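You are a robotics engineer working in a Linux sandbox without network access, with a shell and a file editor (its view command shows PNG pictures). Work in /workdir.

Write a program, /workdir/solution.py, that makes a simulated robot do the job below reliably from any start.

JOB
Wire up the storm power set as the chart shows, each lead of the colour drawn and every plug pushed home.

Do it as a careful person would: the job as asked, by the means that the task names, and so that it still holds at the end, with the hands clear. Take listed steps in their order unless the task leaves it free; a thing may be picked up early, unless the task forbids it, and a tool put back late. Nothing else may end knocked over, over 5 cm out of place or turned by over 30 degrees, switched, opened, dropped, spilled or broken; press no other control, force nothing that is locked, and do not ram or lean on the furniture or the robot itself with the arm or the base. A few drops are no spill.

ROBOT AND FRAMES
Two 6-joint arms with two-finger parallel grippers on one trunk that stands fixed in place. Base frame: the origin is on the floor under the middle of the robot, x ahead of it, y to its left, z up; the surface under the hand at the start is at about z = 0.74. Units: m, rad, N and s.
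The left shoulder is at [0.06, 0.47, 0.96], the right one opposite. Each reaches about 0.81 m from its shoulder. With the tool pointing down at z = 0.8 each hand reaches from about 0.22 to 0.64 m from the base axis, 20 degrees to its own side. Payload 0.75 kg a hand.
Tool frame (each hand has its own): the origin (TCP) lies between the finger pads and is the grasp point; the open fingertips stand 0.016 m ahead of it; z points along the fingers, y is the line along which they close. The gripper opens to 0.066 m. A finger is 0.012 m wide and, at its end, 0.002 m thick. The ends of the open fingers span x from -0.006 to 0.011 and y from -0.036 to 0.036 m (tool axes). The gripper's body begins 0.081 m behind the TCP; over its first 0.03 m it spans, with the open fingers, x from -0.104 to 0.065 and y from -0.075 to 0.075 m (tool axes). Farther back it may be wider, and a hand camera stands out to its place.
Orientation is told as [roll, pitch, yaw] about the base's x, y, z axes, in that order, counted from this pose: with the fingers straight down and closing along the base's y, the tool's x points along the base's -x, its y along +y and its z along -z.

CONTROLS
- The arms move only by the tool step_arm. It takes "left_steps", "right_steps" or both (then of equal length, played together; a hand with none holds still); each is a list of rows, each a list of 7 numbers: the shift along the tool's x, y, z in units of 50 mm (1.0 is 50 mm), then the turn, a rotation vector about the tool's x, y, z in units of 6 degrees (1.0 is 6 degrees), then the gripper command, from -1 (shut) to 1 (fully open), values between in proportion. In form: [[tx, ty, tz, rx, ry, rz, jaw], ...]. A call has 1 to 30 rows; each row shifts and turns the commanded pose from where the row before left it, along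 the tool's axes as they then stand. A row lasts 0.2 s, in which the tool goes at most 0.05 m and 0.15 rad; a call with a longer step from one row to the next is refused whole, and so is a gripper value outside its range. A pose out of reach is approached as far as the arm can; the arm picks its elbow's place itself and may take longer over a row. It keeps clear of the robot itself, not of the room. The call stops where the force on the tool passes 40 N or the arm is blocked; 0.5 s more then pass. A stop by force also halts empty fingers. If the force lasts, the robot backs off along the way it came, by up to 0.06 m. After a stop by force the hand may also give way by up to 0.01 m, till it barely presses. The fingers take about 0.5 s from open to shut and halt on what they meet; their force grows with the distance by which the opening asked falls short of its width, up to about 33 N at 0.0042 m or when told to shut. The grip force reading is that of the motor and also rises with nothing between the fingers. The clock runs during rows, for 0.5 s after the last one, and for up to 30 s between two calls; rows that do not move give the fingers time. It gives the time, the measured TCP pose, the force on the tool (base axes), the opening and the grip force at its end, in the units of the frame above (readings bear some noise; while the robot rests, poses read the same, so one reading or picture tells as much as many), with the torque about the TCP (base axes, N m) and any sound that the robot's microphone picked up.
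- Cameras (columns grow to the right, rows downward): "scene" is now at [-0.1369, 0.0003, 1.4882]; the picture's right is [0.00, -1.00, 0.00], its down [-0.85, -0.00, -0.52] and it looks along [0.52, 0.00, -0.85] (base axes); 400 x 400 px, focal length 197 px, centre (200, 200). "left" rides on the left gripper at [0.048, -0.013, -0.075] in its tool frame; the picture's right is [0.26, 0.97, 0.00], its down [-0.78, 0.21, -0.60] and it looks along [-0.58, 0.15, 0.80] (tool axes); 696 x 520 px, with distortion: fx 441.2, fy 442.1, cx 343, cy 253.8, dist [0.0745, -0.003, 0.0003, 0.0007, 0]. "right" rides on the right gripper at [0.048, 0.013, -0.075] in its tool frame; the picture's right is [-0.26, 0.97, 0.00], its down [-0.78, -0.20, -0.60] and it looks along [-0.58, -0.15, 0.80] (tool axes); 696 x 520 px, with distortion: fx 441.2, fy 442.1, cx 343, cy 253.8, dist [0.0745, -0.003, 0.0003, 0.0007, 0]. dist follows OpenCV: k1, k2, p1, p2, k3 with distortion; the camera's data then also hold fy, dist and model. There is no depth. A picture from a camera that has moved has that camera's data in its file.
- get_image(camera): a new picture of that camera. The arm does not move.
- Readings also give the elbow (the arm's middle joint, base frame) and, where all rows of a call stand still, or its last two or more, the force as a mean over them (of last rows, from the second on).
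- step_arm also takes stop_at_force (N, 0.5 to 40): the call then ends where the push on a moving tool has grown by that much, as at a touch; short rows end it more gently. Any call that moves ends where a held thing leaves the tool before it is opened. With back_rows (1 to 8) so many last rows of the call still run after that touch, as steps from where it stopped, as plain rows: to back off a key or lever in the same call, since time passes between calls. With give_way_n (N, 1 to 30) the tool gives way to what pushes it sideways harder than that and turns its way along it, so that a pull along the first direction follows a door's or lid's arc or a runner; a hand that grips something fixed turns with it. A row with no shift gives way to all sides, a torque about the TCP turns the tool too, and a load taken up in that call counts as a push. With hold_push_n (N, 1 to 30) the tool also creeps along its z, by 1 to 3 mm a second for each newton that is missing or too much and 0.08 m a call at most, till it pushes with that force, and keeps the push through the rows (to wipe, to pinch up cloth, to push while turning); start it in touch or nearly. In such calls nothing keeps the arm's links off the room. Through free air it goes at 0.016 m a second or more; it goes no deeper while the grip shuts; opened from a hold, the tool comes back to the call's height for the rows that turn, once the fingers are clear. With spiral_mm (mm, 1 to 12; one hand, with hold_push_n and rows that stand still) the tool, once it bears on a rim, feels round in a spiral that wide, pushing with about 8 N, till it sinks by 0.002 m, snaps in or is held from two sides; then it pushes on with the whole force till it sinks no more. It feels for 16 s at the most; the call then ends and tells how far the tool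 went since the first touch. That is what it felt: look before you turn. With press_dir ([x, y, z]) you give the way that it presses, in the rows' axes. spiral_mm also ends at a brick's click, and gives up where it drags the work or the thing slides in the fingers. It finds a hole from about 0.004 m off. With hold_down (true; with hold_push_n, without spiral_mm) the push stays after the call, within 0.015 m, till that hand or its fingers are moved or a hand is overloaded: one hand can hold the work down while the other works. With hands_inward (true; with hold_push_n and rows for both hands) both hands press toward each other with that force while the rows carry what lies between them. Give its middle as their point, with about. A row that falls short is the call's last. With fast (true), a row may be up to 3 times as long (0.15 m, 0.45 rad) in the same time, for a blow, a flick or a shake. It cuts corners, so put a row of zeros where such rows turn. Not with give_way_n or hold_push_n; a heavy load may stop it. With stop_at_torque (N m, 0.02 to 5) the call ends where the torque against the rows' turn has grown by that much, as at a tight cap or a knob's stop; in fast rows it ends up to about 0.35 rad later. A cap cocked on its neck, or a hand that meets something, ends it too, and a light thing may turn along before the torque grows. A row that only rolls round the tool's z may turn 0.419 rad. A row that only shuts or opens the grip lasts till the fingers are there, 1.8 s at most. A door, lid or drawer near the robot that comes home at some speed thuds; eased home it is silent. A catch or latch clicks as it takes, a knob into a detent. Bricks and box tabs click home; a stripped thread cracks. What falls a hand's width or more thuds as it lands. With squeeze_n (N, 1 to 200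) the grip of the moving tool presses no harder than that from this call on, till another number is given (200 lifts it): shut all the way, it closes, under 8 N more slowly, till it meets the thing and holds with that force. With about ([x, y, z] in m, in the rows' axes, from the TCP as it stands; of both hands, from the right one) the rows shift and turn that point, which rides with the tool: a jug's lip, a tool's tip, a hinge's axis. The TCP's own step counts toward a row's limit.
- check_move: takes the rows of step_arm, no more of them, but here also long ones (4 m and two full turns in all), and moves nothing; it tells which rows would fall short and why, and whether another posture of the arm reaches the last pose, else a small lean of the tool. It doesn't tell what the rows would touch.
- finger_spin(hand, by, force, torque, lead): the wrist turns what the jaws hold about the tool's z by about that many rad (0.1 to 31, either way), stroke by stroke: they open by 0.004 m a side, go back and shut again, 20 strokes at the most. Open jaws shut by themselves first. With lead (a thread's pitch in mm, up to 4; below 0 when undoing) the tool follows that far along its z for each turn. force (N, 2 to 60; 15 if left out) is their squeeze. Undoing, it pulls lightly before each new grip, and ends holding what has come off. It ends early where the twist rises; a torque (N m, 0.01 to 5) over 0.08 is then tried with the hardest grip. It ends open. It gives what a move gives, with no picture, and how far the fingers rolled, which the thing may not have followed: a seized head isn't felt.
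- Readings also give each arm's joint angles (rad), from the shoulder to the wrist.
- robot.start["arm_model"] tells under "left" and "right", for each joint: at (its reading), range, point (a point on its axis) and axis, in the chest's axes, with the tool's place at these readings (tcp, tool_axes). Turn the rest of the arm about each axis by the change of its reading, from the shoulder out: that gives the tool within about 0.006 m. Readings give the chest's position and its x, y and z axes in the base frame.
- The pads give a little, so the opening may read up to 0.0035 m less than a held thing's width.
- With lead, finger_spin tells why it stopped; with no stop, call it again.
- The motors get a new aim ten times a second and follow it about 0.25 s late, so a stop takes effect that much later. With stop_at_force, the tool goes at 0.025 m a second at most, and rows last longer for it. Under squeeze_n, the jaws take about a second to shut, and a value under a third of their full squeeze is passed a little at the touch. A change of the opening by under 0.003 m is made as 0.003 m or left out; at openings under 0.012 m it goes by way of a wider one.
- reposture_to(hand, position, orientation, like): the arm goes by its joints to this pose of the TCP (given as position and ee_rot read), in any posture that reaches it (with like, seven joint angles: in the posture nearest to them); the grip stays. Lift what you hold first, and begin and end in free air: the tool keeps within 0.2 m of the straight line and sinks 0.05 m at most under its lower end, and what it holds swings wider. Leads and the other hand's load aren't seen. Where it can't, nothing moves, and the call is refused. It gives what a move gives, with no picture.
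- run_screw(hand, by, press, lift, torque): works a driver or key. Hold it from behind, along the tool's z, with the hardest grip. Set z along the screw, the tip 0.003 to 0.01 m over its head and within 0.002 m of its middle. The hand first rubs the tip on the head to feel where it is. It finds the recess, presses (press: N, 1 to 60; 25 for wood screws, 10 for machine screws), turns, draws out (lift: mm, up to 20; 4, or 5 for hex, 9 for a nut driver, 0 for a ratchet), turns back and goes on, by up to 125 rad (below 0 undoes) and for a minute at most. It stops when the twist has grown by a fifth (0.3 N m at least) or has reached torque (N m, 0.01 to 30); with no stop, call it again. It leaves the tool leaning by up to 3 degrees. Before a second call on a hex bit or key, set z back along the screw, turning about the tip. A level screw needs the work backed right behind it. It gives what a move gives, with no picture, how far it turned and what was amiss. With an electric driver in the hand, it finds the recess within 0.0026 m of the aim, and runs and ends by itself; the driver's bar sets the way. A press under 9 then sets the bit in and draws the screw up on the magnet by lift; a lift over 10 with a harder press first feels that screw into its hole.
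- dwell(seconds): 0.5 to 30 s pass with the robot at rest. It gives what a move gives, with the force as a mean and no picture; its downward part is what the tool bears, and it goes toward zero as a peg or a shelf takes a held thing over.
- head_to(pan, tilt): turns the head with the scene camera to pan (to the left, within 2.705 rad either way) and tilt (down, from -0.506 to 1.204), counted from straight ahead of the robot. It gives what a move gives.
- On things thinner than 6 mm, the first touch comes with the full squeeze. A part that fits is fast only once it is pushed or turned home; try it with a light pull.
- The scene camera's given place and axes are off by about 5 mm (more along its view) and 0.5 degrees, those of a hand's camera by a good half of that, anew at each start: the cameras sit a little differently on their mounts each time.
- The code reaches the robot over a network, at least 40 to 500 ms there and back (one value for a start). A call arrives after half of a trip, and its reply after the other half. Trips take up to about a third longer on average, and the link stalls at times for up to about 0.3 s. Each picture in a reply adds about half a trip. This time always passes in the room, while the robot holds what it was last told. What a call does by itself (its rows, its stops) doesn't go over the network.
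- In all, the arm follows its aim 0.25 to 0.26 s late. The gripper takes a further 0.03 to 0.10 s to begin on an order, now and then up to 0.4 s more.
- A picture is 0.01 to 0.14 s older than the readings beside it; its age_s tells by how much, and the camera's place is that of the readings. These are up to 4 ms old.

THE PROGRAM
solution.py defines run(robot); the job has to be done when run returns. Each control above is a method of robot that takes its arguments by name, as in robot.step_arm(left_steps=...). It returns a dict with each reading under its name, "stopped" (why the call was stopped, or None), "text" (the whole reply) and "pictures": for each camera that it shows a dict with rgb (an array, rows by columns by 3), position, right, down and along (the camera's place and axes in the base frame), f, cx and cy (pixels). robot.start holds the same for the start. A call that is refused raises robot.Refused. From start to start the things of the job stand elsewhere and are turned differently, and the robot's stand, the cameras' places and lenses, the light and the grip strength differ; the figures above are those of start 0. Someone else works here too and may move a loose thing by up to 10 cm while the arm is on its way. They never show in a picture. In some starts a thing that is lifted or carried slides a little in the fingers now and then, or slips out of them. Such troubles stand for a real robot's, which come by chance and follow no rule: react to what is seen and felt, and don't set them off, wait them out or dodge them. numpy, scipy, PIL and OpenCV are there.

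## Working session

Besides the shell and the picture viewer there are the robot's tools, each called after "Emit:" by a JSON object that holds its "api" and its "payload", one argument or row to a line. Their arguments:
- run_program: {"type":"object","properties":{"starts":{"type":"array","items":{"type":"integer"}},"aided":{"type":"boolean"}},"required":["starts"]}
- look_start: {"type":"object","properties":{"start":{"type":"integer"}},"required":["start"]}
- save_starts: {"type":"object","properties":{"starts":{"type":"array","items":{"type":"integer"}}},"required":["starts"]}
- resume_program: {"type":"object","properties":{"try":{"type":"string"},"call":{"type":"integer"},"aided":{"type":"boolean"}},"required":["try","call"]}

Start 0 reads:
clock: 0.0
left_position: [0.3629, 0.2089, 1.0525]
left_ee_rot: [0.009, 0.008, -0.002]
left_contact_force: [0.6, 0.4, -0.1]
left_wrist_torque: [0.01, -0.03, 0.03]
left_grip_width: 0.066
left_finger_force: 0.0
left_joint angles: [0.712, 0.145, 0.0, 1.414, 0.0, 1.597, 0.71]
left_elbow: [0.1371, 0.4029, 1.2479]
right_position: [0.3336, -0.1188, 0.9837]
right_ee_rot: [-0.009, 0.007, 0.0]
right_contact_force: [-0.3, -1.0, 1.2]
right_wrist_torque: [-0.01, 0.01, -0.02]
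right_grip_width: 0.066
right_finger_force: 0.1
right_joint angles: [0.909, 0.319, 0.0, 1.395, 0.0, 1.44, 0.908]
right_elbow: [0.1519, -0.351, 1.2259]
chest position: [0.0002, -0.0, 0.96]
chest axes: [[1.0, -0.0002, 0.0], [0.0002, 1.0, 0.0], [0.0, 0.0, 1.0]]
head pan, tilt: [0.003, 1.023]
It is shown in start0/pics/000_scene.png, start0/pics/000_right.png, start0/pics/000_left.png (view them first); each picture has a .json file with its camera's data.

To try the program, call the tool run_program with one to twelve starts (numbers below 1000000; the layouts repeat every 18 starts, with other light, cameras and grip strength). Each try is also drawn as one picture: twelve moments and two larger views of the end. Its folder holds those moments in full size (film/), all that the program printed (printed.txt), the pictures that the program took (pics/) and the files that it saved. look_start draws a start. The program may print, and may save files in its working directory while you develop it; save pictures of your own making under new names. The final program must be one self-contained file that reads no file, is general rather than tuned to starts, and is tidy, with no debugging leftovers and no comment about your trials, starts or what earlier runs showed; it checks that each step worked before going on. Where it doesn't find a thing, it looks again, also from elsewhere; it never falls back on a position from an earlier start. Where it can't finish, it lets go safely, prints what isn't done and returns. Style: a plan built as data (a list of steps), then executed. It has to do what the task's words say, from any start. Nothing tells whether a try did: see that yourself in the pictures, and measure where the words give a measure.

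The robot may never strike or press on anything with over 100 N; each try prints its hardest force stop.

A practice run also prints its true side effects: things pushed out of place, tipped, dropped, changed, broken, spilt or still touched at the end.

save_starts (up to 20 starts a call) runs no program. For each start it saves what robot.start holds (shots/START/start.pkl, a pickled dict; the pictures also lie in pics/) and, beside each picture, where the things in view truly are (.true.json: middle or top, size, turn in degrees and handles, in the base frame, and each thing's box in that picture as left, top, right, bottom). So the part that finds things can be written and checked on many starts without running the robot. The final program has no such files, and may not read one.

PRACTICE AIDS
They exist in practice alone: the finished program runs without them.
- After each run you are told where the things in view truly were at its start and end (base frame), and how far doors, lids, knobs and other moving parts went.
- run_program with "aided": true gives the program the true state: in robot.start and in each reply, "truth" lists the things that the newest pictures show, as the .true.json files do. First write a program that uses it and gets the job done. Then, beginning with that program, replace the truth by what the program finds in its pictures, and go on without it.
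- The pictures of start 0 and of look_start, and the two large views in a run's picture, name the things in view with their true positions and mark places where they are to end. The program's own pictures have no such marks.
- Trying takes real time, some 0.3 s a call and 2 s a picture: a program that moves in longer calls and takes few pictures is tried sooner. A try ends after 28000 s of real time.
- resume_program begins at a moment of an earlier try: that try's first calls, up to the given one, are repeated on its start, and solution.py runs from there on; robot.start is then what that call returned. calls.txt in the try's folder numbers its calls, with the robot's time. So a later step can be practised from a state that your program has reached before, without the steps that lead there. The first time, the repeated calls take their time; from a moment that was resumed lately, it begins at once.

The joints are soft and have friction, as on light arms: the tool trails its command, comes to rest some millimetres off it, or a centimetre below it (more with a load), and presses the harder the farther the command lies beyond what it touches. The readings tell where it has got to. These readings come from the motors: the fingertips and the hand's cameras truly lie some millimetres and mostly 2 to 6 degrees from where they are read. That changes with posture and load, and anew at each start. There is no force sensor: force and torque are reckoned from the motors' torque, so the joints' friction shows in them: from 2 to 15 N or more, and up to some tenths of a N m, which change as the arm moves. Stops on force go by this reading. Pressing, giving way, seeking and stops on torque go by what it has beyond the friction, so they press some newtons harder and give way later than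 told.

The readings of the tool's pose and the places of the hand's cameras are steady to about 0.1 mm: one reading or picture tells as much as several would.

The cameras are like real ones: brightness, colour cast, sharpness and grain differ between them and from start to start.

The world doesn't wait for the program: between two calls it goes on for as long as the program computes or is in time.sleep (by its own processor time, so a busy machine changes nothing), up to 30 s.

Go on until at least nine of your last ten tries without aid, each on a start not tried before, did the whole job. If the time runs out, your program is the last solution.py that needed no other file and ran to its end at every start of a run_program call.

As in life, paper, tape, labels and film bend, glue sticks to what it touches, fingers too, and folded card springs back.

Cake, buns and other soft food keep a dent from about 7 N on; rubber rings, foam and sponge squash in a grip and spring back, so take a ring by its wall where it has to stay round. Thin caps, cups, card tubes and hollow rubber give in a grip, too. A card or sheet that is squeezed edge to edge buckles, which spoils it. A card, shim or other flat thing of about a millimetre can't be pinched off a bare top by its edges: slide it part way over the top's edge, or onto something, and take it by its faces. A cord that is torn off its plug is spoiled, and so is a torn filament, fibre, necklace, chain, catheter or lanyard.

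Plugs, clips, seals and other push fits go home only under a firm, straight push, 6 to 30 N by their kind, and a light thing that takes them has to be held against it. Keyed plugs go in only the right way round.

```bash
cd /workdir; ls -laR . | head -50; cat start0/pics/*.json; nproc; free -g; python3 -c "import cv2, scipy, numpy; print(cv2.__version__, scipy.__version__, numpy.__version__)"
```

```text
.:
total 16
drwxr-xr-x  4 agent agent 4096 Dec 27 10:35 .
drwxr-xr-x 22 root  root  4096 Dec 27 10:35 ..
drwxr-xr-x  2 agent agent 4096 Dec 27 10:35 pics
drwxr-xr-x  3 agent agent 4096 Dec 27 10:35 start0

./pics:
total 8
drwxr-xr-x 2 agent agent 4096 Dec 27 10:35 .
drwxr-xr-x 4 agent agent 4096 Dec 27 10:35 ..

./start0:
total 12
drwxr-xr-x 3 agent agent 4096 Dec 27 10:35 .
drwxr-xr-x 4 agent agent 4096 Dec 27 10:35 ..
drwxr-xr-x 2 agent agent 4096 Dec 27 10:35 pics

./start0/pics:
total 1084
drwxr-xr-x 2 agent agent   4096 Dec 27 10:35 .
drwxr-xr-x 3 agent agent   4096 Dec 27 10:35 ..
-rw-r--r-- 1 agent agent    271 Jan  1  1970 000_left.json
-rw-r--r-- 1 agent agent 400044 Jan  1  1970 000_left.png
-rw-r--r-- 1 agent agent    274 Jan  1  1970 000_right.json
-rw-r--r-- 1 agent agent 428507 Jan  1  1970 000_right.png
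-rw-r--r-- 1 agent agent    196 Jan  1  1970 000_scene.json
-rw-r--r-- 1 agent agent 256926 Jan  1  1970 000_scene.png
{"position": [0.3152, 0.195, 1.1284], "right": [-0.2552, 0.9668, 0.0119], "down": [0.7821, 0.1991, 0.5904], "along": [0.5685, 0.16, -0.807], "f": 441.2, "cx": 343.0, "cy": 253.8, "fy": 442.1, "dist": [0.0745, -0.003, 0.0003, 0.0007, 0], "model": "radial", "age_s": 0.107}{"position": [0.2852, -0.1046, 1.0597], "right": [0.2551, 0.9669, -0.0099], "down": [0.781, -0.2, 0.5916], "along": [0.5701, -0.1586, -0.8061], "f": 441.2, "cx": 343.0, "cy": 253.8, "fy": 442.1, "dist": [0.0745, -0.003, 0.0003, 0.0007, 0], "model": "radial", "age_s": 0.115}{"position": [-0.1369, 0.0003, 1.4882], "right": [0.0031, -1.0, 0.0], "down": [-0.8532, -0.0027, -0.5215], "along": [0.5215, 0.0016, -0.8532], "f": 197.0, "cx": 200.0, "cy": 200.0, "age_s": 0.091}2
               total        used        free      shared  buff/cache   available
Mem:               3           0           3           0           0           3
Swap:              0           0           0
4.12.0 1.16.1 2.3.5
```

View /workdir/start0/pics/000_scene.png

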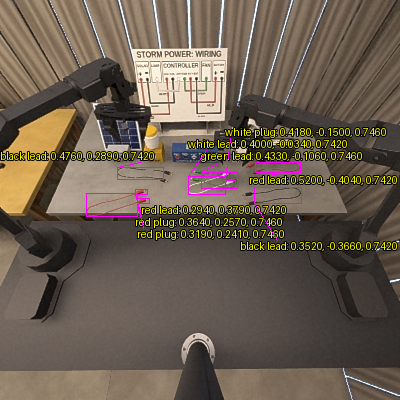

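View /workdir/start0/pics/000_right.png

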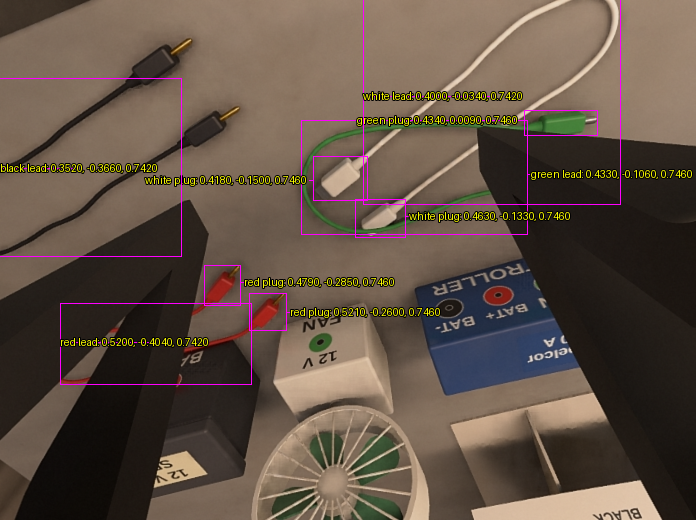

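View /workdir/start0/pics/000_left.png

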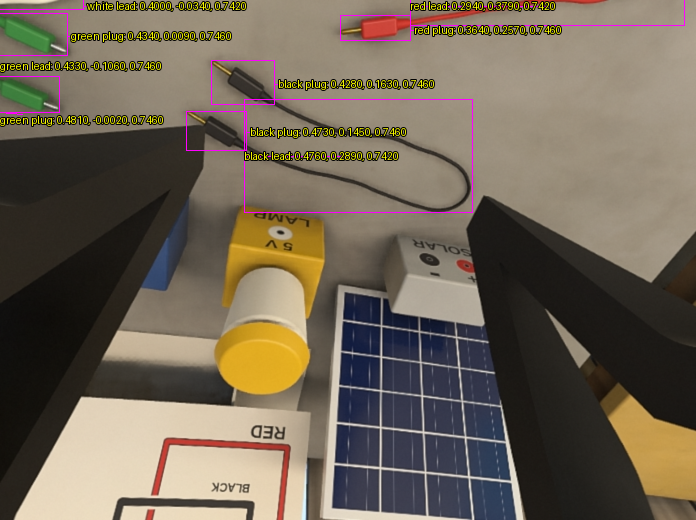

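Emit:
{"api": "save_starts", "payload": {
  "starts": [0,1,2,3,4,5,6,7,8,9,10,11,12,13,14,15,16,17]
}}

```text
shots/0: start.pkl, pics/000_scene.true.json, pics/000_right.true.json, pics/000_left.true.json
shots/1: start.pkl, pics/000_scene.true.json, pics/000_right.true.json, pics/000_left.true.json
shots/2: start.pkl, pics/000_scene.true.json, pics/000_right.true.json, pics/000_left.true.json
shots/3: start.pkl, pics/000_scene.true.json, pics/000_right.true.json, pics/000_left.true.json
shots/4: start.pkl, pics/000_scene.true.json, pics/000_right.true.json, pics/000_left.true.json
shots/5: start.pkl, pics/000_scene.true.json, pics/000_right.true.json, pics/000_left.true.json
shots/6: start.pkl, pics/000_scene.true.json, pics/000_right.true.json, pics/000_left.true.json
shots/7: start.pkl, pics/000_scene.true.json, pics/000_right.true.json, pics/000_left.true.json
shots/8: start.pkl, pics/000_scene.true.json, pics/000_right.true.json, pics/000_left.true.json
shots/9: start.pkl, pics/000_scene.true.json, pics/000_right.true.json, pics/000_left.true.json
shots/10: start.pkl, pics/000_scene.true.json, pics/000_right.true.json, pics/000_left.true.json
shots/11: start.pkl, pics/000_scene.true.json, pics/000_right.true.json, pics/000_left.true.json
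shots/12: start.pkl, pics/000_scene.true.json, pics/000_right.true.json, pics/000_left.true.json
shots/13: start.pkl, pics/000_scene.true.json, pics/000_right.true.json, pics/000_left.true.json
shots/14: start.pkl, pics/000_scene.true.json, pics/000_right.true.json, pics/000_left.true.json
shots/15: start.pkl, pics/000_scene.true.json, pics/000_right.true.json, pics/000_left.true.json
shots/16: start.pkl, pics/000_scene.true.json, pics/000_right.true.json, pics/000_left.true.json
shots/17: start.pkl, pics/000_scene.true.json, pics/000_right.true.json, pics/000_left.true.json
```

```bash
cd /workdir; ls shots/0 shots/0/pics; cat shots/0/pics/000_scene.true.json; echo; python3 -c "
import pickle
s=pickle.load(open('shots/0/start.pkl','rb'))
for k,v in s.items():
    if k=='pictures':
        for c,p in v.items(): print(c,{a:(b if a!='rgb' else b.shape) for a,b in p.items()})
    else: print(k,':',v)
"; pip list 2>/dev/null
```

```text
shots/0:
pics
start.pkl

shots/0/pics:
000_left.json
000_left.png
000_left.true.json
000_right.json
000_right.png
000_right.true.json
000_scene.json
000_scene.png
000_scene.true.json
{"time_s": 0.0, "things": [{"name": "red lead", "centre": [0.294, 0.379, 0.742], "corners": [[0.356, 0.281, 0.746], [0.277, 0.475, 0.742], [0.247, 0.461, 0.742], [0.311, 0.264, 0.746]], "top_z": 0.746, "box": [86, 193, 137, 216]}, {"name": "red plug", "centre": [0.364, 0.257, 0.746], "size": [0.013, 0.013, 0.054], "yaw": -160.0, "tilt": 90, "foot_top_z": [0.74, 0.753], "box": [135, 189, 147, 194]}, {"name": "red plug", "centre": [0.319, 0.241, 0.746], "size": [0.013, 0.013, 0.054], "yaw": -160.0, "tilt": 90, "foot_top_z": [0.74, 0.753], "box": [137, 198, 149, 203]}, {"name": "green lead", "centre": [0.433, -0.106, 0.746], "corners": [[0.476, -0.023, 0.746], [0.429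, -0.012, 0.746], [0.395, -0.164, 0.742], [0.444, -0.176, 0.749]], "top_z": 0.755, "box": [201, 172, 237, 188]}, {"name": "green plug", "centre": [0.434, 0.009, 0.746], "size": [0.013, 0.013, 0.048], "yaw": -13.0, "tilt": 90, "foot_top_z": [0.74, 0.753]}, {"name": "green plug", "centre": [0.481, -0.002, 0.746], "size": [0.013, 0.013, 0.048], "yaw": -13.0, "tilt": 90, "foot_top_z": [0.74, 0.753]}, {"name": "black lead", "centre": [0.476, 0.289, 0.742], "corners": [[0.501, 0.384, 0.742], [0.47, 0.385, 0.742], [0.437, 0.186, 0.746], [0.482, 0.169, 0.746]], "top_z": 0.746, "box": [117, 167, 163, 179]}, {"name": "black plug", "centre": [0.473, 0.145, 0.746], "size": [0.013, 0.013, 0.054], "yaw": 159.0, "tilt": 90, "foot_top_z": [0.74, 0.753]}, {"name": "black plug", "centre": [0.428, 0.163, 0.746], "size": [0.013, 0.013, 0.054], "yaw": 159.0, "tilt": 90, "foot_top_z": [0.74, 0.753]}, {"name": "red lead", "centre": [0.52, -0.404, 0.742], "corners": [[0.535, -0.498, 0.742], [0.533, -0.282, 0.746], [0.492, -0.306, 0.746], [0.504, -0.501, 0.742]], "top_z": 0.746, "box": [255, 162, 300, 172]}, {"name": "red plug", "centre": [0.479, -0.285, 0.746], "size": [0.013, 0.013, 0.054], "yaw": 30.0, "tilt": 90, "foot_top_z": [0.74, 0.753]}, {"name": "red plug", "centre": [0.521, -0.26, 0.746], "size": [0.013, 0.013, 0.054], "yaw": 30.0, "tilt": 90, "foot_top_z": [0.74, 0.753]}, {"name": "white lead", "centre": [0.4, -0.034, 0.742], "corners": [[0.455, -0.113, 0.746], [0.389, 0.044, 0.742], [0.361, 0.036, 0.742], [0.41, -0.13, 0.746]], "top_z": 0.746, "box": [188, 176, 225, 194]}, {"name": "white plug", "centre": [0.463, -0.133, 0.746], "size": [0.013, 0.013, 0.048], "yaw": -159.0, "tilt": 90, "foot_top_z": [0.74, 0.753]}, {"name": "white plug", "centre": [0.418, -0.15, 0.746], "size": [0.016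, 0.013, 0.047], "yaw": -160.0, "tilt": 90, "foot_top_z": [0.74, 0.753], "box": [225, 180, 235, 185]}, {"name": "black lead", "centre": [0.352, -0.366, 0.742], "corners": [[0.384, -0.459, 0.742], [0.355, -0.25, 0.746], [0.308, -0.259, 0.746], [0.352, -0.463, 0.742]], "top_z": 0.746, "box": [254, 187, 301, 203]}]}
stopped : None
text : clock: 0.0
left_position: [0.3629, 0.2089, 1.0525]
left_ee_rot: [0.009, 0.008, -0.002]
left_contact_force: [0.6, 0.4, -0.1]
left_wrist_torque: [0.01, -0.03, 0.03]
left_grip_width: 0.066
left_finger_force: 0.0
left_joint angles: [0.712, 0.145, 0.0, 1.414, 0.0, 1.597, 0.71]
left_elbow: [0.1371, 0.4029, 1.2479]
right_position: [0.3336, -0.1188, 0.9837]
right_ee_rot: [-0.009, 0.007, 0.0]
right_contact_force: [-0.3, -1.0, 1.2]
right_wrist_torque: [-0.01, 0.01, -0.02]
right_grip_width: 0.066
right_finger_force: 0.1
right_joint angles: [0.909, 0.319, 0.0, 1.395, 0.0, 1.44, 0.908]
right_elbow: [0.1519, -0.351, 1.2259]
chest position: [0.0002, -0.0, 0.96]
chest axes: [[1.0, -0.0002, 0.0], [0.0002, 1.0, 0.0], [0.0, 0.0, 1.0]]
head pan, tilt: [0.003, 1.023]
clock : 0.0
left_position : [0.3629, 0.2089, 1.0525]
left_ee_rot : [0.009, 0.008, -0.002]
left_contact_force : [0.6, 0.4, -0.1]
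left_wrist_torque : [0.01, -0.03, 0.03]
left_grip_width : 0.066
left_finger_force : 0.0
left_joint angles : [0.712, 0.145, 0.0, 1.414, 0.0, 1.597, 0.71]
left_elbow : [0.1371, 0.4029, 1.2479]
right_position : [0.3336, -0.1188, 0.9837]
right_ee_rot : [-0.009, 0.007, 0.0]
right_contact_force : [-0.3, -1.0, 1.2]
right_wrist_torque : [-0.01, 0.01, -0.02]
right_grip_width : 0.066
right_finger_force : 0.1
right_joint angles : [0.909, 0.319, 0.0, 1.395, 0.0, 1.44, 0.908]
right_elbow : [0.1519, -0.351, 1.2259]
chest position : [0.0002, -0.0, 0.96]
chest axes : [[1.0, -0.0002, 0.0], [0.0002, 1.0, 0.0], [0.0, 0.0, 1.0]]
head pan, tilt : [0.003, 1.023]
scene {'position': array([-1.3690e-01,  3.0000e-04,  1.4882e+00]), 'right': array([ 0.0031, -1.    ,  0.    ]), 'down': array([-0.8532, -0.0027, -0.5215]), 'along': array([ 0.5215,  0.0016, -0.8532]), 'f': 197.0, 'cx': 200.0, 'cy': 200.0, 'age_s': 0.091, 'rgb': (400, 400, 3)}
right {'position': array([ 0.2852, -0.1046,  1.0597]), 'right': array([ 0.2551,  0.9669, -0.0099]), 'down': array([ 0.781 , -0.2   ,  0.5916]), 'along': array([ 0.5701, -0.1586, -0.8061]), 'f': 441.2, 'cx': 343.0, 'cy': 253.8, 'fy': 442.1, 'dist': array([ 0.0745, -0.003 ,  0.0003,  0.0007,  0.    ]), 'model': 'radial', 'age_s': 0.115, 'rgb': (520, 696, 3)}
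left {'position': array([0.3152, 0.195 , 1.1284]), 'right': array([-0.2552,  0.9668,  0.0119]), 'down': array([0.7821, 0.1991, 0.5904]), 'along': array([ 0.5685,  0.16  , -0.807 ]), 'f': 441.2, 'cx': 343.0, 'cy': 253.8, 'fy': 442.1, 'dist': array([ 0.0745, -0.003 ,  0.0003,  0.0007,  0.    ]), 'model': 'radial', 'age_s': 0.107, 'rgb': (520, 696, 3)}
arm_model : {'left': {'at': [0.71209, 0.14469, 0.0, 1.41284, 0.0, 1.59663, 0.71035], 'range': [[-3.05433, 3.05433], [-1.81514, 1.22173], [0.0, 0.0], [0.03491, 3.10669], [-3.05433, 3.05433], [-1.8326, 2.19911], [-3.05433, 3.05433]], 'point': [[0.06, 0.47, -0.048], [0.06, 0.47, 0.0], [0.06, 0.47, 0.0], [0.1374, 0.4032, 0.2883], [0.2888, 0.2726, 0.2909], [0.3645, 0.2072, 0.2922], [0.3635, 0.2081, 0.1875]], 'axis': [[0.0, 0.0, -1.0], [0.6534, 0.757, 0.0], [0.0, 0.0, 0.0], [0.6534, 0.757, 0.0], [-0.757, 0.6533, -0.0132], [0.6534, 0.757, 0.0], [0.0096, -0.0083, 0.9999]], 'slides': [False, False, False, False, False, False, False], 'tcp': [0.3626, 0.2089, 0.0925], 'tool_axes': [[-1.0, 0.0008, 0.0088], [0.0009, 1.0, 0.0083], [-0.0088, 0.0083, -0.9999]]}, 'right': {'at': [0.90914, 0.31905, 0.0, 1.39522, 0.00017, 1.4392, 0.90757], 'range': [[-3.05433, 3.05433], [-1.81514, 1.22173], [0.0, 0.0], [0.03491, 3.10669], [-3.05433, 3.05433], [-1.8326, 2.19911], [-3.05433, 3.05433]], 'point': [[0.06, -0.47, -0.0481], [0.06, -0.47, 0.0], [0.06, -0.47, 0.0], [0.1526, -0.3511, 0.2662], [0.2742, -0.195, 0.2376], [0.335, -0.1169, 0.2232], [0.3342, -0.1179, 0.1185]], 'axis': [[0.0, 0.0, 1.0], [-0.789, 0.6144, 0.0], [0.0, 0.0, 0.0], [-0.789, 0.6144, 0.0], [0.6081, 0.7809, -0.1431], [-0.789, 0.6144, 0.0001], [-0.0075, -0.0094, -0.9999]], 'slides': [False, False, False, False, False, False, False], 'tcp': [0.3336, -0.1187, 0.0235], 'tool_axes': [[-1.0,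 -0.0008, 0.0067], [-0.0009, 1.0, -0.0094], [-0.0067, -0.0094, -0.9999]]}}
```

```bash
cd /workdir; mkdir -p v; python3 -c "
import pickle, cv2, numpy as np
ims=[]
for i in range(18):
    s=pickle.load(open(f'shots/{i}/start.pkl','rb'))
    im=s['pictures']['scene']['rgb'][30:230,40:360]
    im=cv2.resize(im,None,fx=2,fy=2,interpolation=cv2.INTER_CUBIC)[:,:,::-1].copy()
    cv2.putText(im,str(i),(5,25),0,1,(0,255,255),2)
    ims.append(im)
for k in range(3):
    g=np.vstack([np.hstack(ims[k*6+j*2:k*6+j*2+2]) for j in range(3)])
    cv2.imwrite(f'v/scene{k}.png',g)
"
```

```text
(no output)
```

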